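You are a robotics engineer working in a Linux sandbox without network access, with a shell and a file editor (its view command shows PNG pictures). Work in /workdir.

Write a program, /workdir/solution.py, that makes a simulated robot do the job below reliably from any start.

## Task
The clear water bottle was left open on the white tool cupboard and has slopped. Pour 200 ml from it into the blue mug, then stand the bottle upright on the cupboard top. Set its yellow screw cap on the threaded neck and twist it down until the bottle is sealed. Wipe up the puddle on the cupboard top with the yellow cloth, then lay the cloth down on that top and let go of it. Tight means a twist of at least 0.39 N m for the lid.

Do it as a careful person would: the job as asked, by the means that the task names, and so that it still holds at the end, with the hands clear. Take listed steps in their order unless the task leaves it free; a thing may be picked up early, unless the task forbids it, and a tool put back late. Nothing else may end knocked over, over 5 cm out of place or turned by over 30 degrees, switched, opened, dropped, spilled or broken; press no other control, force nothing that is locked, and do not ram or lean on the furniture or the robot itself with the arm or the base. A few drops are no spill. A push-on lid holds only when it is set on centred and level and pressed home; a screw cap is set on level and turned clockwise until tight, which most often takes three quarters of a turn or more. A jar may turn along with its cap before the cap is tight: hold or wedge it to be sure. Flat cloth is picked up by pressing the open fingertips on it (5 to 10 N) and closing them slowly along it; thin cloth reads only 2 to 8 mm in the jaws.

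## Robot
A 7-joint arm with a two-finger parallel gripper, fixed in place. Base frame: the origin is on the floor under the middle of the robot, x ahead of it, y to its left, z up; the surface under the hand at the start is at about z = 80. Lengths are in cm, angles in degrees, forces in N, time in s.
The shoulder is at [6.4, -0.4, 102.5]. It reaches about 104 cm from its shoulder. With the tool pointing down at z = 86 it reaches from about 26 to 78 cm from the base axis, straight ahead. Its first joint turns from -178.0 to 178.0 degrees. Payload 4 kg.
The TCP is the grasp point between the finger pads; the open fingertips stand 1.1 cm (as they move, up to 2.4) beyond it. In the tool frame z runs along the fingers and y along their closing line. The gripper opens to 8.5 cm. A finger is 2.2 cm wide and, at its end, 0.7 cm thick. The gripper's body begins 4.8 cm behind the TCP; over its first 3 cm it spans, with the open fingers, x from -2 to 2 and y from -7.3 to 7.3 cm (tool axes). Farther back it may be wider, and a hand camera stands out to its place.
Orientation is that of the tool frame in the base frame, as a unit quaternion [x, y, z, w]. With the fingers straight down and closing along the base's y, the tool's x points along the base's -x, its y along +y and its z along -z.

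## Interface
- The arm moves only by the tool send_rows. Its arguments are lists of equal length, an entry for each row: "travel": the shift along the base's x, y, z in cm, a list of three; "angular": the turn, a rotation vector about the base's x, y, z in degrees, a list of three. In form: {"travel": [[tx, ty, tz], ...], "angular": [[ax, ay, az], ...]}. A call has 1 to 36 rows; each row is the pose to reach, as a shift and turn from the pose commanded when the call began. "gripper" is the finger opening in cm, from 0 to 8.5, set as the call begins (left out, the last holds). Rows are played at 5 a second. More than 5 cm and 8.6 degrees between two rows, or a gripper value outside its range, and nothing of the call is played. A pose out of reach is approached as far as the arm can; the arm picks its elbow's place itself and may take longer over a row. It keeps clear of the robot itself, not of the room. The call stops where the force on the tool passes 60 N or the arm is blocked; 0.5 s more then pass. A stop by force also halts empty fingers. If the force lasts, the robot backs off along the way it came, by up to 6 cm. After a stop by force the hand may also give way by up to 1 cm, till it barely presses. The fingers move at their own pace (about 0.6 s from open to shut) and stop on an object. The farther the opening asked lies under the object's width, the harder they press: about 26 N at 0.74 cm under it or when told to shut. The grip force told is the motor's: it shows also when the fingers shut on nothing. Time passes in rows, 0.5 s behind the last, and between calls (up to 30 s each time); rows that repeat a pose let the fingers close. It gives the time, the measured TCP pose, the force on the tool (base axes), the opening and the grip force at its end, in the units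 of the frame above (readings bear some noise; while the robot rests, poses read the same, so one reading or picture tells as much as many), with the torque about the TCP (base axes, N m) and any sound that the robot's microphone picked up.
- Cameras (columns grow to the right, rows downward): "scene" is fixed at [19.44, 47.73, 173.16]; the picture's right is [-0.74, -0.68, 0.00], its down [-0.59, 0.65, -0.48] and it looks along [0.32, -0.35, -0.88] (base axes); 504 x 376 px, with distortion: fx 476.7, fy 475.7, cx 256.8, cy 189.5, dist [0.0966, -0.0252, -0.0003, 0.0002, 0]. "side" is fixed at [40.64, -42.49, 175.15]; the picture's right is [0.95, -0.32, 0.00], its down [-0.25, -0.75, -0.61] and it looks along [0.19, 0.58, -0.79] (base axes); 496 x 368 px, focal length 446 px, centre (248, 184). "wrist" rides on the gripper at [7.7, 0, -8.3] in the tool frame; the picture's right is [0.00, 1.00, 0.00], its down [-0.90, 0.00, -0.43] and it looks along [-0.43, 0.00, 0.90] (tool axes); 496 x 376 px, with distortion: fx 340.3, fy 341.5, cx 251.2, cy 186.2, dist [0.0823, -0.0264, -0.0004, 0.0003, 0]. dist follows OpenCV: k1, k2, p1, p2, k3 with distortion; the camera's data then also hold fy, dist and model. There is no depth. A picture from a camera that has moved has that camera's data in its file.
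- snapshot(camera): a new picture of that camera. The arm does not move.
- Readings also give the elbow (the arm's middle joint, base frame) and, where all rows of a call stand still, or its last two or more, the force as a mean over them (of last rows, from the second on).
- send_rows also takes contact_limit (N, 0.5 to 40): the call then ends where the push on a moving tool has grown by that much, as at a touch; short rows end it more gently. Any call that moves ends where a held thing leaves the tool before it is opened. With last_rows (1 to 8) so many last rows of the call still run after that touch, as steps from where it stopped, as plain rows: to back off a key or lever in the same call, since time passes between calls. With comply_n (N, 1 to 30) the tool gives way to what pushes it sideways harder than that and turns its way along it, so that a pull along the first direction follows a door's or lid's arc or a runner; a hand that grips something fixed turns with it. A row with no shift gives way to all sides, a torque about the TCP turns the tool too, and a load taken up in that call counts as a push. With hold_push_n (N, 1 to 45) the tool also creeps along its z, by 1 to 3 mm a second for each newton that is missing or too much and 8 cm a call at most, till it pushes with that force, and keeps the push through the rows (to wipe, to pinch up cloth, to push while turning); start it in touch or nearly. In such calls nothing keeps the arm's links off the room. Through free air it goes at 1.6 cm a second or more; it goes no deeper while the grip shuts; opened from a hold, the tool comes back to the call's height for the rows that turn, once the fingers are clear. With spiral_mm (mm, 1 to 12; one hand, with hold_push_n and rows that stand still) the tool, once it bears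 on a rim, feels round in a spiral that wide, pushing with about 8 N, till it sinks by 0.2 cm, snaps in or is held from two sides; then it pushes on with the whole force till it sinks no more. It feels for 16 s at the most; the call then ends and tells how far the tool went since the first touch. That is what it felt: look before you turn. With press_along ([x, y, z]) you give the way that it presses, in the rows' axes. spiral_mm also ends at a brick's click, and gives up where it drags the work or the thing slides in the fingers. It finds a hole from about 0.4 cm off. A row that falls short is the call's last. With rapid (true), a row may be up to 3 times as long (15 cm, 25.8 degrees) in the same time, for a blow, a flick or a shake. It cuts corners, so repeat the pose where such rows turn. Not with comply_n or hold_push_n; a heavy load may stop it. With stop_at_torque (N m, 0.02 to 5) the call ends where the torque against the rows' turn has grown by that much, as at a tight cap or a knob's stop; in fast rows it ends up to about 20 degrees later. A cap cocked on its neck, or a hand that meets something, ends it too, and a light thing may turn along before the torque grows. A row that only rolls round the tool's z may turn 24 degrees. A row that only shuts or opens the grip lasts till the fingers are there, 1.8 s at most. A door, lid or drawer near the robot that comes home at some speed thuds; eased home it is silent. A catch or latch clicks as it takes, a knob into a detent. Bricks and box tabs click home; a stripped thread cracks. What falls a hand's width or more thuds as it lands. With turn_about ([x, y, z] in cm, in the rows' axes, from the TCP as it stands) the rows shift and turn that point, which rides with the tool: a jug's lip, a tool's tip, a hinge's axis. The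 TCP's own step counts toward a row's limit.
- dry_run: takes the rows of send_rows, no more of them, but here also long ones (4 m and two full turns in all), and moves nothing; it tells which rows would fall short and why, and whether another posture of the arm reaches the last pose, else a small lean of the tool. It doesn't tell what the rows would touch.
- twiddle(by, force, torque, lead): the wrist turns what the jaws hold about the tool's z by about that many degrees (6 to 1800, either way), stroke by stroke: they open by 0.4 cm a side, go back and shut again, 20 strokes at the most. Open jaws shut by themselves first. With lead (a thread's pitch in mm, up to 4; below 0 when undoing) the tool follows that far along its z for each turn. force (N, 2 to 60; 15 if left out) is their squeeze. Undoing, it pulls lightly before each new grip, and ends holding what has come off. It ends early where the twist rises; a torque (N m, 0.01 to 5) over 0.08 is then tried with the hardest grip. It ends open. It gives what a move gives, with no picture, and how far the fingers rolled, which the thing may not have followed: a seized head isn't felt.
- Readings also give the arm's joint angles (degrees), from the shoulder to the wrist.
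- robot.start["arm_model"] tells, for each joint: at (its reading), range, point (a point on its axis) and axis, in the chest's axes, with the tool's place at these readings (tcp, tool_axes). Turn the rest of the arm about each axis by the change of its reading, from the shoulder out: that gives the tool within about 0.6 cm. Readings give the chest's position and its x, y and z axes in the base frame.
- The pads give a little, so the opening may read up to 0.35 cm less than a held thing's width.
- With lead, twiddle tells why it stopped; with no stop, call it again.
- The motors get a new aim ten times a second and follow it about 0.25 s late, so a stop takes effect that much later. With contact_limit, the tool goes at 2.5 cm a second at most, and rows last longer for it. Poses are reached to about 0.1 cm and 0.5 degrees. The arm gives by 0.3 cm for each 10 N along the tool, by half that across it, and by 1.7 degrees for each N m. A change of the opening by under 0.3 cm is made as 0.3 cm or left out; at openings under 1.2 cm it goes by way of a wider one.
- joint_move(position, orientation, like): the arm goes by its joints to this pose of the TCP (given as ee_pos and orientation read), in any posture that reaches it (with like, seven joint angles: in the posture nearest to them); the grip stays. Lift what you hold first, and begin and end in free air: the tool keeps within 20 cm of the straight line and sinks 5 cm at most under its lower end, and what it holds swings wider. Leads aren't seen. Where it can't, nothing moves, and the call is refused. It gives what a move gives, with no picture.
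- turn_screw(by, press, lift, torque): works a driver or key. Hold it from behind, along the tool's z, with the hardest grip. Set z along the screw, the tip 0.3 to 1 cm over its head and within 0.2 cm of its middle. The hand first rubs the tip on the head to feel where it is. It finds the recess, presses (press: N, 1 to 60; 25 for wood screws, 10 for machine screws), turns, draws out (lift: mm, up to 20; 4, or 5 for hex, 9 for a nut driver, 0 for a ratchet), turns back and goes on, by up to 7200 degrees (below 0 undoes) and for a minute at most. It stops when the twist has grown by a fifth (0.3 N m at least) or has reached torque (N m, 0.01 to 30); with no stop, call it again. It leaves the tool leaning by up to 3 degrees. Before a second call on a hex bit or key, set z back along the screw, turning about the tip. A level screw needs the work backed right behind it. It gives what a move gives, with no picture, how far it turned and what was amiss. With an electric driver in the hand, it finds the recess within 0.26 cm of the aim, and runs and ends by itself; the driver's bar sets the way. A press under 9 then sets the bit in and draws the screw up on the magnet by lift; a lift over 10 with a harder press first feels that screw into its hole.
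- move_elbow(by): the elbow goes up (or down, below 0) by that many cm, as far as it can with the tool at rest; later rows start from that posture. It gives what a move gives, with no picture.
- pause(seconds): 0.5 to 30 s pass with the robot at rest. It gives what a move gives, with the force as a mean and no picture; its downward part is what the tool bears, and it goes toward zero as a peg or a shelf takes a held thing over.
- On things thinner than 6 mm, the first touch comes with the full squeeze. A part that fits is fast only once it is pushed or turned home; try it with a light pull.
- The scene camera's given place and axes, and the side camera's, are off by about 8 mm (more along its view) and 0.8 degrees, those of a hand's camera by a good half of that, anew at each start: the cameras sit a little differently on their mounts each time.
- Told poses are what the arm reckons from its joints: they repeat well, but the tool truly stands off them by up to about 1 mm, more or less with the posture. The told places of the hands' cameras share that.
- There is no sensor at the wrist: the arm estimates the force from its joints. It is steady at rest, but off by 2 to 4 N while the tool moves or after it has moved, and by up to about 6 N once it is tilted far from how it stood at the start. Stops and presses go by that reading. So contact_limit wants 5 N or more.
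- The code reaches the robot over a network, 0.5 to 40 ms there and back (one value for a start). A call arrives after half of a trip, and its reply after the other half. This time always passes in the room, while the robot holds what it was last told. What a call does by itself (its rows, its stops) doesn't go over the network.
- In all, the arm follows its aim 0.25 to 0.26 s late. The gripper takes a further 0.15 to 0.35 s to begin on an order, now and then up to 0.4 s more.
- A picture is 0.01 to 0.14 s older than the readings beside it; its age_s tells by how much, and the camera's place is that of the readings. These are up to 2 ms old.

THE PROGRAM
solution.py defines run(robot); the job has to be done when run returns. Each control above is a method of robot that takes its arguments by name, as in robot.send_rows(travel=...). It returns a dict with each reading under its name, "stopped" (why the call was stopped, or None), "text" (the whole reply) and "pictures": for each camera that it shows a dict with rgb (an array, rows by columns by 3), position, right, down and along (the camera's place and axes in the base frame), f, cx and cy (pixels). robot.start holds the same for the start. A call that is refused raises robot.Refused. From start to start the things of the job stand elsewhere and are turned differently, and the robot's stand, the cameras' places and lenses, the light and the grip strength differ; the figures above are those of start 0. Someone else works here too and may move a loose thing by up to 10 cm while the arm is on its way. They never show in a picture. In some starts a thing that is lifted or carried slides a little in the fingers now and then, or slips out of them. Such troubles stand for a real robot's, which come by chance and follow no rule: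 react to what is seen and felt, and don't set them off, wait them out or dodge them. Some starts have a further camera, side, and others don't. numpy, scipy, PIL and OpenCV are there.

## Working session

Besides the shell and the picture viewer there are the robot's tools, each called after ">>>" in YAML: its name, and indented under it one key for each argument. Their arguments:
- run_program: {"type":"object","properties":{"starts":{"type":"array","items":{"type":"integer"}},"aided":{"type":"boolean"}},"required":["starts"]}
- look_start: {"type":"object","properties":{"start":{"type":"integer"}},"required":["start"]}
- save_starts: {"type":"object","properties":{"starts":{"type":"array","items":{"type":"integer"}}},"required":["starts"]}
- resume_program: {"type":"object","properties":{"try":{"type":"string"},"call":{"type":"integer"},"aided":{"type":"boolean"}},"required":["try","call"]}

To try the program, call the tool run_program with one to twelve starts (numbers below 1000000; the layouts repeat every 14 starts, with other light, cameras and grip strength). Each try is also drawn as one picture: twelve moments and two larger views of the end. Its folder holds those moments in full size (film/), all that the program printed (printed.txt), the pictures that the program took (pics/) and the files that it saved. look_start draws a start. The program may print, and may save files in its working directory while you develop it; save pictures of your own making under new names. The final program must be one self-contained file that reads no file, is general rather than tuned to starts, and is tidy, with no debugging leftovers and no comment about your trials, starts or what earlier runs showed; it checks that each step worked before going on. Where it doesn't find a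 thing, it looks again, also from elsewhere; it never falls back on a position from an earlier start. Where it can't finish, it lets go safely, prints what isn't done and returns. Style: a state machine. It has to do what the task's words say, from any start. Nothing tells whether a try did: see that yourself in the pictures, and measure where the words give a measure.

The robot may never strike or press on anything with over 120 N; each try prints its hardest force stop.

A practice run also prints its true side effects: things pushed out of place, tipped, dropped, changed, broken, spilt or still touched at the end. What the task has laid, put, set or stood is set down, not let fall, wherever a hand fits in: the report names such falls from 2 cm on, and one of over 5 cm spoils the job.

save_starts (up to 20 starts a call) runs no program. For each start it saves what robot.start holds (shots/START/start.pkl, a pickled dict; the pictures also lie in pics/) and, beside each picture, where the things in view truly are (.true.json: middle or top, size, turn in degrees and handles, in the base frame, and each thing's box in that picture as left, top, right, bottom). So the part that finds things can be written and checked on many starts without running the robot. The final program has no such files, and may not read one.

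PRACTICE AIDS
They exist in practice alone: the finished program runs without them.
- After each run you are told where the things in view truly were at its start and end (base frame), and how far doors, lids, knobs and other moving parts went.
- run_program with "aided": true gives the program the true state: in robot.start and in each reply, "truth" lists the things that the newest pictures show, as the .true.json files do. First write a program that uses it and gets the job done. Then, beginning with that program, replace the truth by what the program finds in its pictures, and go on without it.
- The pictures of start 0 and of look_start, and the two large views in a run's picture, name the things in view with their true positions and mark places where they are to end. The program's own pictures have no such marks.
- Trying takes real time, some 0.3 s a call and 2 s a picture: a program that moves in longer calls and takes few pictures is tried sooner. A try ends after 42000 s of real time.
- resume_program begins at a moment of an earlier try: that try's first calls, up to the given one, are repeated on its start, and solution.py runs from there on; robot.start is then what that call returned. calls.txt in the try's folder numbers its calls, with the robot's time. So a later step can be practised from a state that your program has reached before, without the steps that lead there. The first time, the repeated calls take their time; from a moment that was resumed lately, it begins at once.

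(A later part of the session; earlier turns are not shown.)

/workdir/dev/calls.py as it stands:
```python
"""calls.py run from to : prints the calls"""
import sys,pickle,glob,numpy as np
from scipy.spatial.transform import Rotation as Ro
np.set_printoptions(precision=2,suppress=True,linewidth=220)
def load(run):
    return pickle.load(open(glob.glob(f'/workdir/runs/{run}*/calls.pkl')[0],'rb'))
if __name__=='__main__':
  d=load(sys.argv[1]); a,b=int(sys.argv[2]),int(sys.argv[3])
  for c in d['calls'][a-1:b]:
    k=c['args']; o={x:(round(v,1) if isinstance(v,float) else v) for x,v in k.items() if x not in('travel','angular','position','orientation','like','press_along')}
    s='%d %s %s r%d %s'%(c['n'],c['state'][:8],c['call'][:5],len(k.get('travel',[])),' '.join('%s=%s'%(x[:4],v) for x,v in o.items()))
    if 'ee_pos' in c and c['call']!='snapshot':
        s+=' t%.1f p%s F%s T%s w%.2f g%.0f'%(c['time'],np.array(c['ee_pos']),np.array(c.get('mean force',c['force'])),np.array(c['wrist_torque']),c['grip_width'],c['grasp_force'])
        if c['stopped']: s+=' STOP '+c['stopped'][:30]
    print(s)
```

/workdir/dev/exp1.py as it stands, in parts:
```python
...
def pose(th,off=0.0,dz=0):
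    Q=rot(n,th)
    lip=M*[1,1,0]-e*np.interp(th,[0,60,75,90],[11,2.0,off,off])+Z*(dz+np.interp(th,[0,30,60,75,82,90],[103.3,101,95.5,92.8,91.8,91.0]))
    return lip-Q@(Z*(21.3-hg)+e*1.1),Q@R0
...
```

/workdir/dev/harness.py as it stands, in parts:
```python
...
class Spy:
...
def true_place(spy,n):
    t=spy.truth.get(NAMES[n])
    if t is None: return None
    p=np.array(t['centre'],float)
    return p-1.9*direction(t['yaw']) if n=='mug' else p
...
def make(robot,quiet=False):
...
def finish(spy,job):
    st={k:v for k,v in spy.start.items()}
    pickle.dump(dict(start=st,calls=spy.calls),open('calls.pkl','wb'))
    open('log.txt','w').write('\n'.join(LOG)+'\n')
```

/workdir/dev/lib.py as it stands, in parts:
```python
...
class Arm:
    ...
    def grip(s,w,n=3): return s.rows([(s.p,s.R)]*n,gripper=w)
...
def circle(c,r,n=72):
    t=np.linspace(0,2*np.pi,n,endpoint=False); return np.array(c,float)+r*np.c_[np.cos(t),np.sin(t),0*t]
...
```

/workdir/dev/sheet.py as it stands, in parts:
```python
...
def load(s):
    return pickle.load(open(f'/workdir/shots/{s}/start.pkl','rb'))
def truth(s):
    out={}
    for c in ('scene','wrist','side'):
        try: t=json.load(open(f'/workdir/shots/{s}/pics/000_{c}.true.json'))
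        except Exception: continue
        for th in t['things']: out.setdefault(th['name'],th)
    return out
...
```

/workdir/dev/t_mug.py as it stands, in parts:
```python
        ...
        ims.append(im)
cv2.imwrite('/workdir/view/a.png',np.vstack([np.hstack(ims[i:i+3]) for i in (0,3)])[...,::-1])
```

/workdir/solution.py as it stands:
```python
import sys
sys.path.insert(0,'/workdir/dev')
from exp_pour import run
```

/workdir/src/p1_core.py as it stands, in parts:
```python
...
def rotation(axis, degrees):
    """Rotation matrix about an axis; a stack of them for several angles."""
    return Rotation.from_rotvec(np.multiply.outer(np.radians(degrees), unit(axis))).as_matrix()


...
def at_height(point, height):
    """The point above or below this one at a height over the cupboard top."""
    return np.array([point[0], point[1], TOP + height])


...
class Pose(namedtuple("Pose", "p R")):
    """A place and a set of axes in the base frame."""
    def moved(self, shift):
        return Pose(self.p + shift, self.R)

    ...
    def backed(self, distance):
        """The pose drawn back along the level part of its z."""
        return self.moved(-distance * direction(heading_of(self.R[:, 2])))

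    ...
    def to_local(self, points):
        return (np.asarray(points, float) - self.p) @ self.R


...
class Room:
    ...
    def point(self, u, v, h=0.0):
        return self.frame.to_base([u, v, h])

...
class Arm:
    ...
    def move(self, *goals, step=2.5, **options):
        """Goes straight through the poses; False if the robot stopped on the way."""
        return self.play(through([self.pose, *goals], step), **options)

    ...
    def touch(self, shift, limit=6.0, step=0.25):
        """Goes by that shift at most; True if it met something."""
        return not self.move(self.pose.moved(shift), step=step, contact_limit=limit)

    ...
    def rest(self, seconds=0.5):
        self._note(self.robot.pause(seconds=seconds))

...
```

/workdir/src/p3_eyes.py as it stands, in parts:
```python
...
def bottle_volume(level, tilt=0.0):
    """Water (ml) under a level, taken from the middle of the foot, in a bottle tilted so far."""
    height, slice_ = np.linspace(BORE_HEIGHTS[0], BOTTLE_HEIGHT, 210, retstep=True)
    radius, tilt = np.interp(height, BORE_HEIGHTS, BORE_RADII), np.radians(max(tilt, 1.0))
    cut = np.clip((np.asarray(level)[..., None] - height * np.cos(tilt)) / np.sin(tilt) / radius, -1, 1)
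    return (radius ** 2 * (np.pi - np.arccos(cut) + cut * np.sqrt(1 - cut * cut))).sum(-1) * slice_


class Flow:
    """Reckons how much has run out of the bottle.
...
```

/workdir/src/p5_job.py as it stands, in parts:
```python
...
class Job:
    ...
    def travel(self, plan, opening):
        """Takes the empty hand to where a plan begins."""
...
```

```bash
cd /workdir; sed -i 's/for i in (0,3)\]/for i in range(0,len(ims),3)]/' dev/t_mug.py; python3 dev/t_mug.py 035_start3 035_start4 035_start5
cat > dev/t_flow2.py <<'E'
import sys,pickle; sys.path[:0]=['/workdir/dev','/workdir/src']
from p5_job import *
import functools
np.set_printoptions(precision=1,suppress=True,linewidth=200)
recs=[pickle.load(open(f'/workdir/runs/035_start{s}/rec.pkl','rb')) for s in (3,4,5)]
for s in range(3):
    rows,r=pickle.load(open(f'/workdir/runs/034_start{s}/rec.pkl','rb'))
    rec=[(0,*r[0]),(rows,*r[1])]+[(0,*x) for x in r[2:]]; rec.append((3,r[-1][0]+1.1,r[-1][1]-21,0)); recs.append(rec)
def table(C,rl=1.08):
    Flow.DISCHARGE=C; return Flow(350,1).table
def sim(rec,tab,fill,skew,lag=0.25):
    left=fill; out=[]; t,T=rec[0][1],rec[0][2]; groups=[]
    def drain(left,sec,f):
        n=int(sec/0.05)+1
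        for m in (np.arange(n)+.5)*sec/n: left-=sec/n*map_coordinates(tab,[[f(m)+skew],[left]],order=1,mode='nearest')[0]
        return left
    for rows,t1,T1,F in rec[1:]:
        if rows:
            end=t1-t-0.5+lag; left=drain(left,t1-t,lambda m:np.interp(m,[end-rows*.2,end],[T,T1])); groups.append([])
        else:
            left=drain(left,t1-t-.25,lambda m:T1); groups[-1].append(F/0.00981+left); left=drain(left,.25,lambda m:T1)
        t,T=t1,T1
    return np.concatenate([np.array(g)-np.mean(g) for g in groups if g]),fill-left
if __name__=='__main__':
 for C in (0.5,0.62,0.75):
  tab=table(C); print('C',C)
  for rec in recs:
    f=least_squares(lambda x:np.append(sim(rec,tab,x[0],x[1]-5)[0],(x[1]-5)/1.0),[345.,5],diff_step=1e-3)
    print('  fill %.0f skew %.1f rms %.2f poured %.0f'%(f.x[0],f.x[1]-5,np.std(f.fun),sim(rec,tab,f.x[0],f.x[1]-5)[1]))
 for rec in recs[:3]: print(np.array([(r[2],r[3]/0.00981) for r in rec if r[0]==0]).T)
E
python3 dev/t_flow2.py
```

```text
035_start3 rim h 9.15 sc 0.47 [3.7  3.35 0.23 3.86 3.42 3.2  0.32 3.82]
035_start3 rim h 9.12 sc 0.45 [3.6  3.3  0.23 3.84 3.6  3.35 0.3  3.76]
035_start3 rim h 9.13 sc 0.52 [3.64 3.35 0.32 3.86 3.46 3.3  0.47 3.82]
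035_start4 rim h 9.37 sc 0.53 [3.28 3.35 0.25 3.42 3.18 3.3  0.4  3.42]
035_start4 rim h 9.57 sc 0.52 [3.26 3.35 0.23 3.42 3.26 3.35 0.32 3.38]
035_start4 rim h 9.60 sc 0.59 [3.18 3.35 0.29 3.42 3.08 3.3  0.48 3.42]
035_start5 rim h 10.10 sc 0.52 [3.4  3.35 0.27 3.54 3.3  3.3  0.4  3.54]
035_start5 rim h 10.13 sc 0.54 [3.34 3.3  0.25 3.58 3.3  3.3  0.3  3.52]
035_start5 rim h 10.17 sc 0.60 [3.3  3.35 0.35 3.56 3.28 3.35 0.49 3.52]
C 0.5
  fill 368 skew 0.8 rms 1.70 poured 201
  fill 346 skew 0.2 rms 0.88 poured 202
  fill 332 skew 0.2 rms 1.15 poured 198
  fill 313 skew 0.1 rms 1.69 poured 91
  fill 363 skew 1.4 rms 1.32 poured 52
  fill 308 skew 1.2 rms 2.41 poured 107
C 0.62
  fill 361 skew 0.8 rms 1.70 poured 200
  fill 343 skew 0.2 rms 0.88 poured 206
  fill 345 skew -0.7 rms 1.16 poured 199
  fill 322 skew -0.3 rms 1.42 poured 97
  fill 360 skew 1.5 rms 1.44 poured 54
  fill 334 skew 0.2 rms 1.56 poured 115
C 0.75
  fill 360 skew 0.8 rms 1.73 poured 205
  fill 341 skew 0.2 rms 0.92 poured 209
  fill 345 skew -0.8 rms 1.17 poured 202
  fill 326 skew -0.3 rms 1.36 poured 104
  fill 379 skew 0.5 rms 1.75 poured 58
  fill 339 skew 0.2 rms 0.97 poured 123
[[  71.7   75.1   75.1   75.1   77.7   77.7   77.7   81.3   81.3   81.3   81.3   81.3   83.1   83.2   83.2   83.2   83.2   84.9   84.9   84.9   84.9   84.9   86.9   86.9   86.9   86.9   86.9   88.9
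    88.9   88.9]
 [-305.8 -401.6 -407.7 -407.7 -305.8 -304.8 -304.8 -391.4 -381.2 -374.1 -367.  -364.9 -339.4 -333.3 -326.2 -322.1 -318.  -350.7 -343.5 -334.4 -328.2 -327.2 -210.  -199.8 -192.7 -185.5 -180.4 -104.
   -90.7  -79.5]]
[[  72.1   74.8   74.8   74.8   78.1   78.1   78.1   80.9   80.9   80.9   80.9   80.9   82.8   82.8   82.8   82.8   82.8   85.3   85.3   85.3   85.3   85.3   86.8   86.8   86.8   86.8   86.8   89.1
    89.1   89.1   89.1   89.1   90.9   90.9]
 [-754.3 -657.5 -657.5 -656.5 -730.9 -730.9 -730.9 -552.5 -548.4 -545.4 -542.3 -540.3 -487.3 -483.2 -478.1 -473.  -470.9 -451.6 -438.3 -430.2 -424.1 -420.  -373.1 -366.  -359.8 -353.7 -349.6 -332.3
  -319.1 -310.9 -305.8 -301.7 -379.2 -369. ]]
[[  72.    75.    75.    75.    78.1   78.1   78.1   81.    81.    81.    81.    81.    83.2   83.2   83.2   83.2   83.2   84.8   84.8   84.8   84.8   84.8   87.    87.    87.    87.    87.    88.9
    88.9   88.9   88.9   88.9   91.1   91.1   91.1]
 [ -40.8 -188.6 -188.6 -188.6 -146.8 -144.8 -145.8 -161.1 -158.  -154.9 -153.9 -152.9  -20.4  -12.2   -8.2   -4.1   -1.   -26.5  -20.4  -14.3  -11.2   -8.2   13.3   26.5   35.7   41.8   46.9   63.2
    75.4   83.6   87.7   91.7   54.    65.2   72.4]]
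```

```bash
cd /workdir; ls runs | tr '\n' ' '; ls runs/*/calls.pkl | tr '\n' ' '; python3 dev/t_mug.py 030_start0 031_start0 031_start1 031_start2 032_start0 2>&1 | grep -v Err | head -12; for r in 031_start0 031_start1 031_start2 032_start0; do python3 - $r <<'E'
import sys; sys.path[:0]=['dev','src']
from calls import *
d=load(sys.argv[1]); print(sys.argv[1],[ (c['call'][:2],len(c['args'].get('travel',[])),c['time'],c['truth']['water bottle']['tilt'],c.get('mean force',c['force'])[2]) for c in d['calls'] if c['state']=='pour' and c['call']!='snapshot'])
E
done
```

```text
002_start0 003_start0 004_start0 005_start0 006_start0 007_start0 008_start0 009_start0 010_start0 011_start0 012_start0 013_start0 014_start0 015_start0 016_start0 017_start0 017_start1 017_start14 017_start2 017_start28 017_start3 017_start4 017_start5 017_start6 017_start7 017_start8 017_start9 018_start0 019_start0 020_start0 021_start0 022_start14 022_start3 022_start4 022_start7 023_start0 024_start0 025_start0 026_start0 027_start0 027_start1 027_start2 027_start3 028_start0 028_start1 028_start2 028_start4 028_start5 028_start6 028_start7 028_start8 029_start0 030_start0 031_start0 031_start1 031_start2 032_start0 033_start0 034_start0 034_start1 034_start2 035_start3 035_start4 035_start5 runs/027_start0/calls.pkl runs/027_start1/calls.pkl runs/027_start2/calls.pkl runs/027_start3/calls.pkl runs/028_start0/calls.pkl runs/028_start1/calls.pkl runs/028_start2/calls.pkl runs/028_start4/calls.pkl runs/028_start5/calls.pkl runs/028_start6/calls.pkl runs/028_start7/calls.pkl runs/028_start8/calls.pkl runs/029_start0/calls.pkl runs/030_start0/calls.pkl runs/031_start0/calls.pkl runs/031_start1/calls.pkl runs/031_start2/calls.pkl runs/032_start0/calls.pkl runs/033_start0/calls.pkl runs/034_start0/calls.pkl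 runs/034_start1/calls.pkl runs/034_start2/calls.pkl runs/035_start3/calls.pkl runs/035_start4/calls.pkl runs/035_start5/calls.pkl 030_start0 rim h 8.87 sc 0.50 [3.74 3.3  0.24 3.94 3.74 3.3  0.35 3.94]
030_start0 rim h 8.94 sc 0.53 [3.72 3.3  0.23 3.96 3.72 3.3  0.3  3.94]
031_start0 rim h 8.86 sc 0.51 [3.28 3.3  0.25 3.52 3.28 3.3  0.37 3.52]
031_start0 rim h 8.98 sc 0.53 [3.38 3.35 0.24 3.52 3.38 3.35 0.32 3.5 ]
031_start1 rim h 9.93 sc 0.59 [3.5  3.35 0.27 3.66 3.42 3.3  0.4  3.68]
031_start1 rim h 9.87 sc 0.67 [3.68 3.45 0.28 3.68 3.68 3.45 0.36 3.68]
031_start2 rim h 10.08 sc 0.53 [3.74 3.3  0.26 3.96 3.8  3.35 0.36 3.96]
031_start2 rim h 10.09 sc 0.55 [3.84 3.35 0.23 4.   3.82 3.35 0.31 3.98]
032_start0 rim h 8.89 sc 0.51 [3.42 3.3  0.25 3.66 3.44 3.3  0.37 3.66]
032_start0 rim h 8.94 sc 0.52 [3.46 3.3  0.23 3.68 3.44 3.3  0.3  3.66]
Traceback (most recent call last):
  File "/workdir/dev/t_mug.py", line 32, in <module>
031_start0 [('se', 8, 51.3, 0, -3.1), ('se', 24, 56.9, 74, -5.4), ('se', 4, 58.4, 87, -4.3), ('pa', 0, 59.5, 87, -4.68), ('pa', 0, 60.5, 87, -4.47), ('pa', 0, 61.5, 87, -4.31), ('se', 2, 62.5, 92, -2.6), ('pa', 0, 63.5, 92, -2.52), ('pa', 0, 64.6, 92, -2.22), ('pa', 0, 65.6, 92, -2.05), ('se', 9, 67.9, 62, -2.5), ('se', 18, 72.1, 0, -2.6)]
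031_start1 [('se', 9, 48.0, 0, -2.8), ('se', 24, 53.6, 24, -4.1), ('se', 16, 57.5, 85, -6.0), ('pa', 0, 58.5, 85, -5.79), ('pa', 0, 59.5, 85, -5.51), ('pa', 0, 60.6, 85, -5.37), ('se', 2, 61.5, 89, -4.6), ('pa', 0, 62.5, 89, -4.58), ('pa', 0, 63.5, 89, -4.3), ('se', 10, 66.2, 59, -3.5), ('se', 18, 70.3, 0, -2.6)]
031_start2 [('se', 13, 44.5, 0, -0.4), ('se', 24, 50.0, 24, -1.0), ('se', 16, 53.9, 85, 0.7), ('pa', 0, 54.9, 85, 0.81), ('pa', 0, 55.9, 85, 1.03), ('pa', 0, 57.0, 85, 1.17), ('se', 2, 57.9, 90, 0.5), ('pa', 0, 58.9, 90, 0.81), ('pa', 0, 59.9, 90, 1.11), ('pa', 0, 60.9, 90, 1.28), ('se', 8, 63.0, 60, 2.4), ('se', 18, 67.2, 1, -1.2)]
032_start0 [('se', 8, 42.3, 0, -5.4), ('se', 24, 48.1, 74, -5.6), ('se', 4, 49.7, 87, -5.2), ('pa', 0, 50.7, 87, -5.39), ('pa', 0, 51.8, 87, -5.14), ('pa', 0, 52.8, 87, -4.98), ('se', 2, 53.8, 92, -4.4), ('pa', 0, 54.8, 92, -4.1), ('pa', 0, 55.8, 92, -3.82), ('se', 11, 58.6, 62, -2.8), ('se', 18, 62.7, 0, -4.4)]
```

```bash
cd /workdir; cat > dev/t_flow3.py <<'E'
"""global fit of the flow model to weighings and mug readings"""
import sys,pickle; sys.path[:0]=['/workdir/dev','/workdir/src']
from p5_job import *; from calls import load
import p3_eyes,functools
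np.set_printoptions(precision=1,suppress=True,linewidth=200)
DEPTH={'030_start0':3.95,'031_start0':3.52,'031_start1':3.67,'031_start2':3.97,'032_start0':3.67,'034_start0':6.24,'034_start1':7.70,'034_start2':5.80,'035_start4':3.42,'035_start5':3.55}
def record(run):
    cs=[c for c in load(run)['calls'] if c['state']=='pour' and c['call']!='snapshot']
    R=lambda c:Rotation.from_quat(c['orientation']).as_matrix()
    i=[k for k,c in enumerate(cs) if len(c['args'].get('travel',[]))==24][0]
    up=R(cs[i-1]).T@UP; T=lambda R_:np.degrees(np.arccos(np.clip((R_@up)[2],-1,1))); rec=[]
    for a,c in zip(cs[i:],cs[i+1:]):
        if c['call']=='pause': rec.append((c['time']-a['time'],[T(R(c))],c['mean force'][2]))
        else: rec.append((c['time']-a['time'],[T(R(a))]+[T(Rotation.from_rotvec(v,degrees=True).as_matrix()@R(a)) for v in c['args']['angular']],None))
    return rec[:-1]
recs={r:record(r) for r in DEPTH}
@functools.lru_cache(None)
def table(C,sc,top):
    volumes, heads = np.arange(561.0), np.linspace(0, 8, 161); rl=1.08
    across, strip = np.linspace(0, 2 * rl, 40, retstep=True); widths = 2 * np.sqrt(np.maximum(across * (2 * rl - across), 0)); tab=np.zeros((121,561))
    for tilt in range(55,110):
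        s,c=np.sin(np.radians(tilt)),np.cos(np.radians(tilt))
        q=C*np.sqrt(2*981*np.maximum(heads[:,None]-across*s,0))@widths*strip
        tab[tilt]=np.interp(volumes,sc*bottle_volume(BOTTLE_HEIGHT*c-rl*s+heads,tilt),np.minimum(q,top))
    return tab
FILL,SKEW=np.array(list(product(np.arange(280,420,3.),np.arange(-2.5,2.6,.25)))).T
def sim(rec,tab,lag,tau=0):
    left=FILL.copy(); groups=[]
    def drain(left,sec,f):
        n=int(sec/0.06)+1
        for m in (np.arange(n)+.5)*sec/n: left=left-sec/n*map_coordinates(tab,[f(m)+SKEW,left],order=1,mode='nearest')
        return left
    for dt,T,F in rec:
        if F is None:
            end=dt-0.5+lag; n=len(T)-1; left=drain(left,dt,lambda m:np.interp(m,end+.2*np.arange(-n,1),T)); groups.append([])
        else:
            left=drain(left,dt-.25,lambda m:T[0]); groups[-1].append(F/0.00981+left); left=drain(left,.25,lambda m:T[0])
    mis=sum(np.var(g,axis=0)*len(g) for g in groups if g)/1.3**2+(SKEW/0.7)**2+((FILL-345)/30)**2
    w=np.exp((mis.min()-mis)/2); P=FILL-left; m=np.average(P,weights=w)
    return m,np.sqrt(np.average((P-m)**2,weights=w)),mis.min(),np.average(FILL,weights=w)
if __name__=='__main__':
  mug=200-35.5*(np.array(list(DEPTH.values()))-3.55); print(list(DEPTH)); print(mug)
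  for C,sc,top,lag in [(.62,1,999,.25),(.5,1,999,.25),(.75,1,999,.25),(.62,.94,999,.25),(.62,1.06,999,.25),(.62,1,999,.45),(.62,1,35,.25),(.8,1,35,.25)]:
    o=np.array([sim(r,table(C,sc,top),lag) for r in recs.values()]).T
    print(C,sc,top,lag,'err',o[0]-mug,'sd %.1f'%np.std(o[0]-mug),'mis',o[2],'%.0f'%o[2].sum())
    if (C,sc,top,lag)==(.62,1,999,.25): print('   doubt',o[1],'fill',o[3])
E
python3 dev/t_flow3.py
```

```text
['030_start0', '031_start0', '031_start1', '031_start2', '032_start0', '034_start0', '034_start1', '034_start2', '035_start4', '035_start5']
[185.8 201.1 195.7 185.1 195.7 104.5  52.7 120.1 204.6 200. ]
0.62 1 999 0.25 err [30.6  7.6 11.3 10.6 12.7 -6.2  1.9 -5.3  0.5 -0.2] sd 10.3 mis [ 0.9  8.  15.2 10.6  1.8 18.4 21.8 21.2 15.5 28.1] 142
   doubt [7.5 6.9 7.5 6.1 6.4 2.5 2.3 2.9 4.2 4.2] fill [352.4 339.7 389.3 351.9 334.2 328.8 367.3 347.4 344.8 331.1]
0.5 1 999 0.25 err [ 23.3   2.4   4.4   5.8   7.4 -11.9   0.4 -12.3  -2.4  -3.2] sd 9.7 mis [ 1.   4.3 16.4  8.8  1.  25.1 18.3 45.8 15.3 27.8] 164
0.75 1 999 0.25 err [39.2 13.5 19.1 15.7 18.6  0.5  3.5  2.9  3.2  2.5] sd 11.4 mis [ 2.8 14.2 15.3 15.   3.1 17.  26.6  8.5 16.7 29.7] 149
0.62 0.94 999 0.25 err [34.3  8.2 15.8 10.2 12.4 -1.8  3.4  0.2 -7.5 -8.3] sd 12.0 mis [ 3.8 18.5 18.1 20.9  4.8 17.7 25.  12.4 25.9 40.2] 187
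0.62 1.06 999 0.25 err [28.8  7.8  9.3 11.6 13.7 -9.7  0.6 -9.8  8.1  7.3] sd 10.7 mis [ 1.7  2.3 14.   5.1  0.3 21.5 20.6 33.  12.2 23.2] 134
0.62 1 999 0.45 err [ 14.1  -5.3  -4.4  -0.2   0.2 -13.2  -1.  -14.7  -2.6  -2.5] sd 7.5 mis [ 2.9  1.9  8.8  2.4  1.1 19.  21.7 20.8 11.5 22.9] 113
0.62 1 35 0.25 err [ 7.7 -6.9 -9.  -0.1 -3.  -6.7  1.9 -8.9  0.5 -0.2] sd 5.1 mis [ 3.5  1.4  8.4  1.5  1.8 18.5 21.8 21.  15.5 28.1] 121
0.8 1 35 0.25 err [ 6.9 -7.2 -9.4  0.6 -3.2 -1.3  4.1 -5.8  4.1  3.3] sd 5.2 mis [ 4.6  3.   5.2  1.2  4.2 18.2 28.7  7.4 17.5 30.6] 121
```

```bash
cd /workdir; cat > dev/t_flow4.py <<'E'
from t_flow3 import *
import t_flow3 as M
from scipy.optimize import minimize
mug=200-35.5*(np.array(list(DEPTH.values()))-3.55)
def table(C,sc,top,p,rl=1.08):
    volumes, heads = np.arange(561.0), np.linspace(0, 8, 161)
    across, strip = np.linspace(0, 2 * rl, 40, retstep=True); widths = 2 * np.sqrt(np.maximum(across * (2 * rl - across), 0)); tab=np.zeros((121,561))
    for tilt in range(55,110):
        s,c=np.sin(np.radians(tilt)),np.cos(np.radians(tilt))
        q=C*np.sqrt(2*981*np.maximum(heads[:,None]-across*s,0))@widths*strip; q=10*(q/10)**p
        tab[tilt]=np.interp(volumes,sc*HELD[tilt],np.minimum(q,top))
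    return tab
HELD={t:bottle_volume(BOTTLE_HEIGHT*np.cos(np.radians(t))-1.08*np.sin(np.radians(t))+np.linspace(0,8,161),t) for t in range(55,110)}
M.FILL,M.SKEW=FILL,SKEW=np.array(list(product(np.arange(290,410,4.),np.arange(-2,2.1,.33)))).T
def sim2(rec,tab,lag,ml):
    left=FILL.copy(); groups=[]
    def drain(left,sec,f):
        n=int(sec/0.1)+1
        for m in (np.arange(n)+.5)*sec/n: left=left-sec/n*map_coordinates(tab,[f(m)+SKEW,left],order=1,mode='nearest')
        return left
    for dt,T,F in rec:
        if F is None:
            end=dt-0.5+lag; n=len(T)-1; left=drain(left,dt,lambda m:np.interp(m,end+.2*np.arange(-n,1),T)); groups.append([])
        else:
            left=drain(left,dt-.25,lambda m:T[0]); groups[-1].append(F/0.00981+left); left=drain(left,.25,lambda m:T[0])
    mis=sum(np.var(g,axis=0)*len(g) for g in groups if g)/1.3**2+(SKEW/0.7)**2+((FILL-345)/30)**2; P=FILL-left
    w=np.exp((mis.min()-mis)/2); m=np.average(P,weights=w); mis=mis+((P-ml)/2.5)**2
    return -2*np.log(np.exp((mis.min()-mis)/2).sum())+mis.min(),m-ml
def cost(x,show=False):
    tab=table(x[0],x[1],x[2]*100,x[4]); o=np.array([sim2(r,tab,x[3],m) for r,m in zip(recs.values(),mug)]).T
    if show: print(np.round(x,3).tolist(),'%.1f'%o[0].sum(),o[1],'sd %.1f'%o[1].std())
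    return o[0].sum()
if __name__=='__main__':
  for free,x0 in (([0,1,2,3],[.7,1,.38,.3,1]),([0,1,3,4],[.7,1,9,.35,.9]),([0,1,2,3,4],[.7,1,.4,.3,1])):
    x0=np.array(x0,float)
    def full(y): x=x0.copy(); x[free]=y; return x
    f=minimize(lambda y:cost(full(y)),x0[free],method='Nelder-Mead',options=dict(maxfev=160,initial_simplex=np.vstack([x0[free],x0[free]+np.diag(np.array([.08,.04,.05,.08,.1])[free])])))
    cost(full(f.x),True)
E
time python3 dev/t_flow4.py
```

```text
[0.767, 1.009, 0.448, 0.39, 1.0] 88.3 [13.6 -2.4 -3.7  3.8  2.1 -5.6  1.1 -6.8  2.4  2.3] sd 5.6
[0.422, 1.0, 9.0, 0.85, 1.445] 69.5 [18.5 -1.7 -1.6  4.4  3.8 -6.2 -0.1 -4.4 -1.9 -1.8] sd 6.6
[0.383, 1.001, 0.538, 0.56, 1.534] 73.7 [13.2 -3.5 -4.7  2.7  1.1 -5.2 -0.2 -5.7 -2.9 -2.9] sd 5.3
real	0m23.573s
user	0m23.126s
sys	0m0.105s
```

```bash
cd /workdir; python3 - <<'E'
s=open('dev/t_flow4.py').read()
s=s.replace("def sim2(rec,tab,lag,ml):","def sim2(rec,tab,lag,ml,mid):").replace("dt-.25,lambda","dt-mid,lambda").replace("left,.25,lambda","left,mid,lambda").replace("x[3],m) for","x[3],m,x[5]) for")
s=s.replace("(([0,1,2,3],[.7,1,.38,.3,1]),([0,1,3,4],[.7,1,9,.35,.9]),([0,1,2,3,4],[.7,1,.4,.3,1]))","(([0,1,3,5],[.7,1,9,.3,1,.6]),([0,1,2,3,5],[.7,1,.45,.3,1,.6]),([0,1,4,5],[.6,1,9,.3,1.1,.6]),([0,1,2,4,5],[.6,1,.45,.3,1.1,.6]),([0,1,2,3,4,5],[.6,1,.45,.3,1.1,.6]))").replace(".08,.1])[free]",".08,.1,.15])[free]").replace("maxfev=160","maxfev=220")
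open('dev/t_flow4.py','w').write(s)
E
python3 dev/t_flow4.py; python3 - <<'E'
import sys; sys.path[:0]=['/workdir/dev']
from t_flow3 import *
for r in recs['030_start0']: print(round(r[0],2),np.array(r[1]),r[2])
E
```

```text
[0.786, 1.012, 9.0, 0.26, 1.0, 0.473] 90.6 [18.9 -2.9  1.1  2.2  3.4 -8.2 -0.2 -8.1  1.9  1.6] sd 7.2
[0.776, 1.011, 0.482, 0.271, 1.0, 0.406] 87.8 [14.6 -2.4 -2.9  3.2  2.5 -6.1  0.5 -7.2  2.7  2.3] sd 5.8
[0.427, 1.007, 9.0, 0.3, 1.461, 0.571] 76.0 [21.8 -3.9  2.8  0.2  2.9 -8.4 -2.3 -6.7 -3.1 -3.3] sd 8.1
[0.415, 1.005, 0.555, 0.3, 1.473, 0.5] 72.5 [15.  -2.7 -2.9  2.4  2.5 -5.4 -1.1 -5.1 -2.2 -2.6] sd 5.7
[0.421, 1.007, 0.555, 0.271, 1.454, 0.53] 72.3 [15.1 -2.9 -2.9  2.2  2.4 -5.4 -1.1 -5.3 -1.8 -2.2] sd 5.7
1.6 [73.9 77.3 80.6 83.9 87.2] None
1.1 [87.1] -6.01
1.0 [87.1] -5.75
1.0 [87.1] -5.59
1.0 [87.1 89.4 91.7] None
1.0 [91.5] -4.73
1.1 [91.5] -4.49
1.0 [91.5] -4.33
2.0 [91.5 91.7 86.7 81.7 76.7 71.7 66.7 61.7] None
```

```bash
cd /workdir; cat > dev/t_flow5.py <<'E'
from t_flow4 import *
import t_flow4 as M4
heads=np.linspace(0,8,161)
def table5(K,sc,top,n):
    tab=np.zeros((121,561))
    for t in range(55,110): tab[t]=np.interp(np.arange(561.),sc*HELD[t],np.minimum(K*10*heads**n,top))
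    return tab
M4.table=table5
if __name__=='__main__':
  for free,x0 in (([0,1,2,4,5],[3,1,.55,.27,2.8,.5]),([0,2],[3,1,.55,.25,3,.5]),([0,2],[3,1,.55,.25,2.5,.5]),([0,2],[3,1,.55,.25,2.5,.75]),([0,2],[3,1,.55,.25,2,.5])):
    x0=np.array(x0,float)
    def full(y): x=x0.copy(); x[free]=y; return x
    f=minimize(lambda y:cost(full(y)),x0[free],method='Nelder-Mead',options=dict(maxfev=200,initial_simplex=np.vstack([x0[free],x0[free]+np.diag(np.array([.8,.04,.05,.08,.3,.15])[free])])))
    cost(full(f.x),True)
E
python3 dev/t_flow5.py
```

```text
[2.709, 1.003, 0.577, 0.27, 2.682, 0.553] 73.1 [15.3 -2.8 -2.5  2.2  2.3 -5.4 -1.5 -5.1 -2.3 -2.9] sd 5.7
[2.121, 1.0, 0.494, 0.25, 3.0, 0.5] 77.4 [13.7 -2.2 -3.7  4.   2.1 -2.3  0.2 -3.7 -2.2 -3. ] sd 5.1
[2.862, 1.0, 0.505, 0.25, 2.5, 0.5] 74.5 [14.2 -2.6 -3.3  3.3  1.9 -4.4 -0.2 -5.2 -1.3 -2. ] sd 5.3
[3.643, 1.0, 1.728, 0.25, 2.5, 0.75] 108.3 [ 12.2 -12.7  -3.4  -6.8  -5.6 -10.7  -3.5  -9.6  -4.3  -4.1] sd 6.5
[3.571, 1.0, 0.531, 0.25, 2.0, 0.5] 83.0 [14.4 -3.8 -3.4  1.7  1.4 -6.8 -0.2 -7.4  0.1 -0.3] sd 5.8
```

```bash
cd /workdir; cat > dev/exp_slip.py <<'E'
from harness import *
def run(robot):
    spy=Spy(robot); arm=Arm(spy); spy.state='slip'
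    def rep(tag):
        t=spy.truth['water bottle']; print(tag,'t%.1f'%arm.time,arm.pose.to_local(t['centre']),'z',t['centre'][2],'tilt',t['tilt'],'w',arm.width,arm.squeeze,arm.force,(arm.stopped or '')[:80])
        spy.snapshot(camera='wrist')
    rep('0'); p=arm.pose
    for h in (1,2,3,4):
        arm.move(p.moved(h*UP),step=1); rep('up%d'%h)
    arm.move(arm.pose.backed(5.5),step=1.3); rep('back')
    arm.rest(3); rep('rest')
    arm.move(arm.pose.backed(-4),step=1.3); rep('fwd')
    arm.move(arm.pose.backed(4),step=1.3); rep('back')
    arm.touch(-5*UP); rep('down')
    finish(spy,None)
E
sed -i 's/from .* import run/from exp_slip import run/' solution.py
```

```text
(no output)
```

>>> resume_program:
  try: "035_start3"
  call: 24
  aided: true

```text
start 3: the program crashed; ended at 70 s after 19 calls; force stops 0; side effects: water bottle is still touched; picture: runs/036_start3/film.png
truly, at the start (base frame, cm): water bottle middle [60.6, 31.2, 90.6], turned -95.0 degrees; mug middle [47.4, 46.4, 84.7], turned -9.0 degrees; tool cupboard top top [61.2, 14.6, 80.0], turned -45.0 degrees; microfibre cloth middle [39.0, 26.5, 80.3], its own corners [[55.3, 26.3, 80.5], [39.9, 42.5, 80.3], [23.4, 26.9, 80.4], [38.9, 10.7, 80.3]], 100% lying open; top left parts cabinet drawer middle [69.0, 21.7, 103.4], slid to 0.0 (shut 0.0, open 12.5); top second parts cabinet drawer middle [75.9, 14.8, 103.4], slid to 0.0 (shut 0.0, open 12.5); lid middle [55.2, 14.1, 80.6], turned 135.0 degrees; nut middle [68.2, 19.2, 91.3], turned -110.0 degrees; middle left parts cabinet drawer middle [69.0, 21.7, 93.7], slid to 0.0 (shut 0.0, open 12.5)
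truly, at the end (base frame, cm): water bottle middle [55.0, 31.3, 90.7], turned -103.0 degrees; mug middle [47.4, 46.4, 84.7], turned -9.0 degrees; tool cupboard top top [61.2, 14.6, 80.0], turned -45.0 degrees; microfibre cloth middle [39.0, 26.5, 80.3], its own corners [[55.3, 26.3, 80.5], [39.9, 42.5, 80.3], [23.4, 26.9, 80.4], [38.9, 10.7, 80.3]], 100% lying open; middle left parts cabinet drawer middle [69.0, 21.7, 93.7], slid to 0.0 (shut 0.0, open 12.5); bottom left parts cabinet drawer middle [69.0, 21.7, 84.0], slid to 0.0 (shut 0.0, open 12.5); top left parts cabinet drawer middle [69.0, 21.7, 103.4], slid to 0.0 (shut 0.0, open 12.5); lid middle [55.2, 14.1, 80.6], turned 135.0 degrees; middle second parts cabinet drawer middle [75.9, 14.8, 93.7], slid to 0.0 (shut 0.0, open 12.5); bottom second parts cabinet drawer middle [75.9, 14.8, 84.0], slid to 0.0 (shut 0.0, open 12.5); top second parts cabinet drawer middle [75.9, 14.8, 103.4], slid to 0.0 (shut 0.0, open 12.5); middle third parts cabinet drawer middle [82.7, 8.0, 93.7], slid to 0.0 (shut 0.0, open 12.5); bottom third parts cabinet drawer middle [82.7, 8.0, 84.0], slid to 0.0 (shut 0.0, open 12.5); top third parts cabinet drawer middle [82.7, 8.0, 103.4], slid to 0.0 (shut 0.0, open 12.5); masking tape middle [69.3, -8.5, 81.2], turned 135.0 degrees
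truly, parts that move: top left parts cabinet drawer slides from 0 (shut) to 125 (open) mm: 0 at the start, 0 to 0 on the way, 0 at the end; top second parts cabinet drawer slides from 0 (shut) to 125 (open) mm: 0 at the start, 0 to 0 on the way, 0 at the end; middle left parts cabinet drawer slides from 0 (shut) to 125 (open) mm: 0 at the start, 0 to 0 on the way, 0 at the end; middle second parts cabinet drawer slides from 0 (shut) to 125 (open) mm: 0 at the start, 0 to 0 on the way, 0 at the end; top third parts cabinet drawer slides from 0 (shut) to 125 (open) mm: 0 at the start, 0 to 0 on the way, 0 at the end; bottom left parts cabinet drawer slides from 0 (shut) to 125 (open) mm: 0 at the start, 0 to 0 on the way, 0 at the end; middle third parts cabinet drawer slides from 0 (shut) to 125 (open) mm: 0 at the start, 0 to 0 on the way, 0 at the end; bottom second parts cabinet drawer slides from 0 (shut) to 125 (open) mm: 0 at the start, 0 to 0 on the way, 0 at the end
0 t57.7 [ 1.14 -0.08 -0.07] z 90.7 tilt 0 w 5.75 17.4 [2.28 1.22 2.48] 
up1 t58.4 [ 0.17 -0.08 -0.03] z 90.7 tilt 0 w 6.09 1.7 [3.2 2.1 0.6] 
up2 t59.4 [ 0.11 -0.1   0.01] z 91.6 tilt 0 w 5.75 17.9 [ 2.1  0.9 -2.6] 
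up3 t60.3 [ 0.14 -0.11  0.08] z 92.7 tilt 0 w 5.75 17.5 [ 3.3  1.2 -3. ] 
up4 t61.0 [-2.9  -0.07  0.4 ] z 90.7 tilt 2 w 6.09 2.7 [2.8 1.8 0.1] 
back t62.5 [-2.91 -0.05  0.54] z 90.7 tilt 2 w 5.71 17.0 [ 2.8  0.5 -0.9] 
rest t66.1 [-2.9  -0.04  0.54] z 90.7 tilt 1 w 5.71 17.2 [ 2.51  0.56 -0.13] 
fwd t67.4 [-2.9  -0.05  0.  ] z 90.9 tilt 11 w 5.71 16.5 [2.2 1.5 3.3] 
back t68.7 [-2.86 -0.06  0.41] z 90.7 tilt 1 w 5.71 15.7 [ 2.8  0.9 -1.4] 
down t69.9 [-2.84 -0.07  0.41] z 90.7 tilt 0 w 5.71 15.9 [ 2.4  1.1 -1.8] stopped in row 3: the force on the tool changed by as much as was asked; the com
Traceback (most recent call last):
  File "/workdir/dev/exp_slip.py", line 15, in run
    finish(spy,None)
    ~~~~~~^^^^^^^^^^
  File "/workdir/dev/harness.py", line 54, in finish
    pickle.dump(dict(start=st,calls=spy.calls),open('calls.pkl','wb'))
    ~~~~~~~~~~~^^^^^^^^^^^^^^^^^^^^^^^^^^^^^^^^^^^^^^^^^^^^^^^^^^^^^^^
AttributeError: Can't get local object 'Spy.__getattr__.<locals>.f'
```

```bash
cd /workdir; ls runs/036_start3/pics | head -30; python3 - <<'E'
import sys,glob; sys.path[:0]=['dev','src']
from calls import *
import cv2
fs=sorted(glob.glob('runs/036_start3/pics/*wrist.png'))[-10:]
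ims=[cv2.imread(fs[i]) for i in (0,1,4,7)]
for r in ('032_start0','031_start1','031_start2','028_start4','028_start5','028_start6','028_start7','028_start8'):
    cs=[c for c in load(r)['calls'] if c['call']=='snapshot' and 5<c['ee'][2]<6.3 and c['args']['camera']=='wrist']
    if cs: ims.append(cs[0]['pic']['rgb'][...,::-1])
ims=[cv2.resize(i,(400,300)) for i in ims]; ims+=[ims[0]*0]*(-len(ims)%4)
cv2.imwrite('view/a.png',np.vstack([np.hstack(ims[i:i+4]) for i in range(0,len(ims),4)]))
E
```

```text
035_wrist.json
035_wrist.png
037_wrist.json
037_wrist.png
039_wrist.json
039_wrist.png
041_wrist.json
041_wrist.png
043_wrist.json
043_wrist.png
045_wrist.json
045_wrist.png
048_wrist.json
048_wrist.png
050_wrist.json
050_wrist.png
052_wrist.json
052_wrist.png
054_wrist.json
054_wrist.png
```

View /workdir/view/a.png

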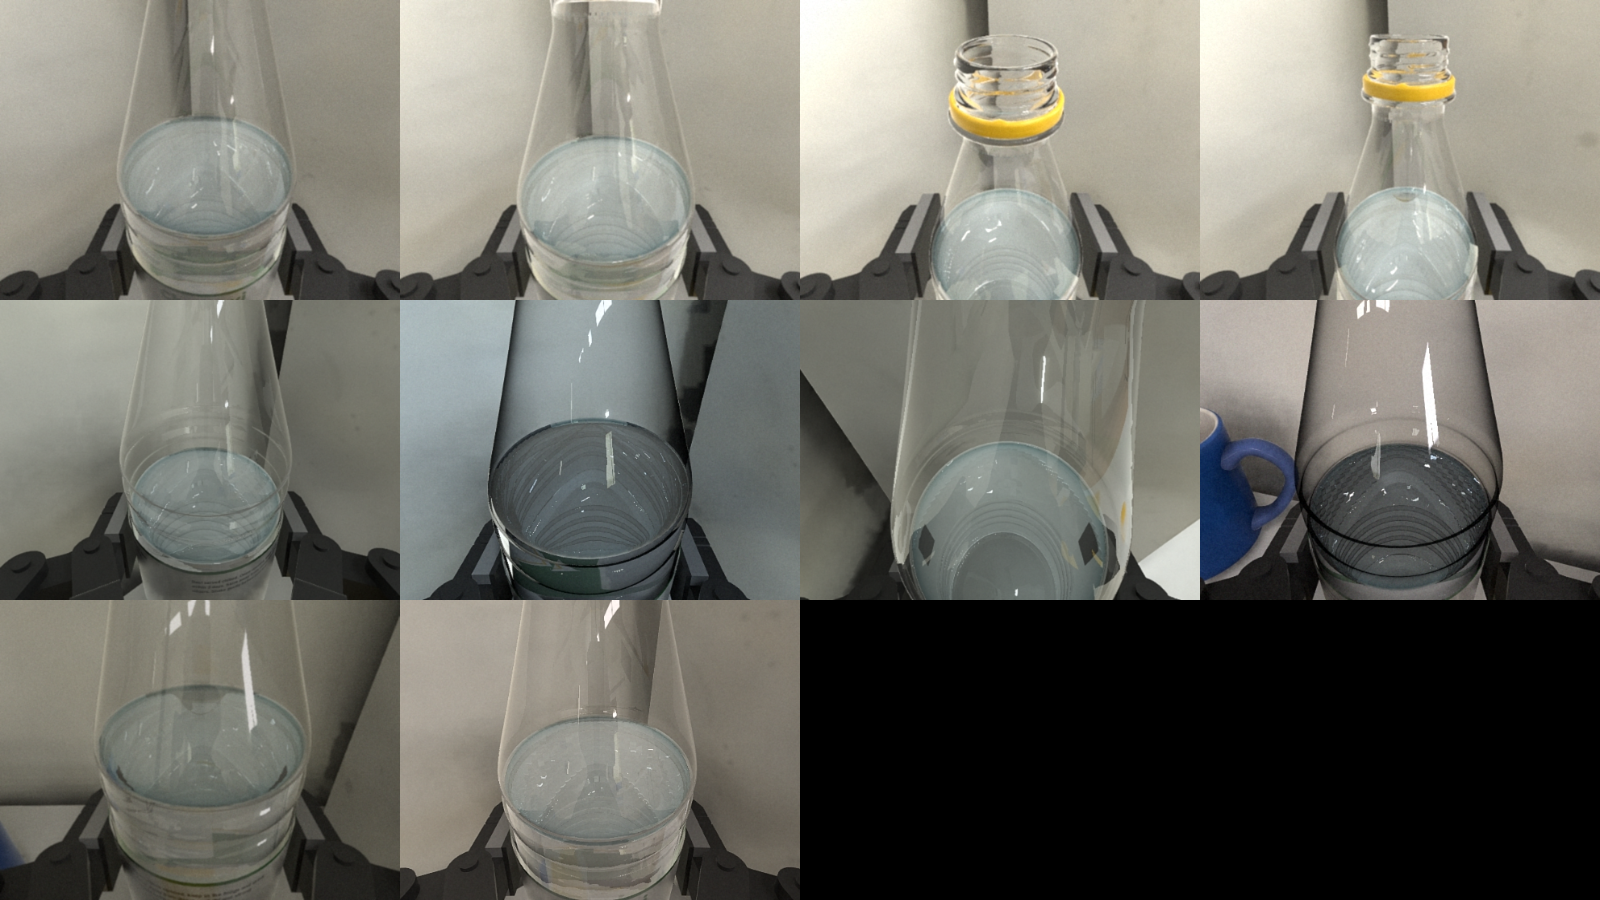

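```bash
cd /workdir; cat > dev/exp_slip.py <<'E'
from harness import *
def seed(job,spy):
    t=spy.truth; top=t['tool cupboard top']; room=job.room
    room.frame=Pose(np.array(top['top']),rotation(UP,top['yaw']))
    room.places=dict(bottle=at_height(t['water bottle']['centre'],0),mug=at_height(true_place(spy,'mug'),0),cap=room.point(-4,-4.6),tape=room.point(22.1,-10.6))
    room.handle=t['mug']['yaw']; room.outlines=dict(cloth=np.array(t['microfibre cloth']['corners']),puddle=circle(room.point(7,-10.8),3.8))
def run(robot):
    spy,job=make(robot); arm=job.arm; seed(job,spy); spy.state='slip'
    plan=job.moves.grasp(); job.travel(plan,8.5); spy.snapshot(camera='wrist'); out=[]
    grasp=plan.path[-1]; d=at_height(spy.truth['water bottle']['centre'],0)-job.room.places['bottle']
    if np.linalg.norm(d)>0.5: print('bottle moved',d); return
    arm.move(grasp.backed(5.5)); arm.move(grasp,grasp,step=1.2); arm.grip(5.3,rows=5)
    inh=lambda: arm.pose.to_local(spy.truth['water bottle']['centre'])[0]
    t0=arm.time; x=inh(); n=0; up=False
    for i in range(26):
        if not up: arm.move(grasp.moved(1.8*UP),step=0.9); up=True; tl=arm.time; tag='L'
        else: arm.move(grasp.moved(1.8*UP).backed(4*(i%2)),step=1.3); tag='c'
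        if abs(inh()-x)>0.25 or arm.squeeze<6:
            out.append('%s i%d t%.1f/%.1f dx%.1f w%.2f'%(tag,i,arm.time-t0,arm.time-tl,inh()-x,arm.width))
            arm.rest(); arm.grip(7.5); grasp=Pose(at_height(spy.truth['water bottle']['centre'],9.5),grasp.R); arm.move(grasp,grasp,step=1); arm.grip(5.3,rows=5); x=inh(); up=False
            if len(out)>4: break
    print('squeeze',arm.squeeze,out)
    arm.touch(-2*UP); arm.grip(8.5); finish(spy,job)
E
```

```text
(no output)
```

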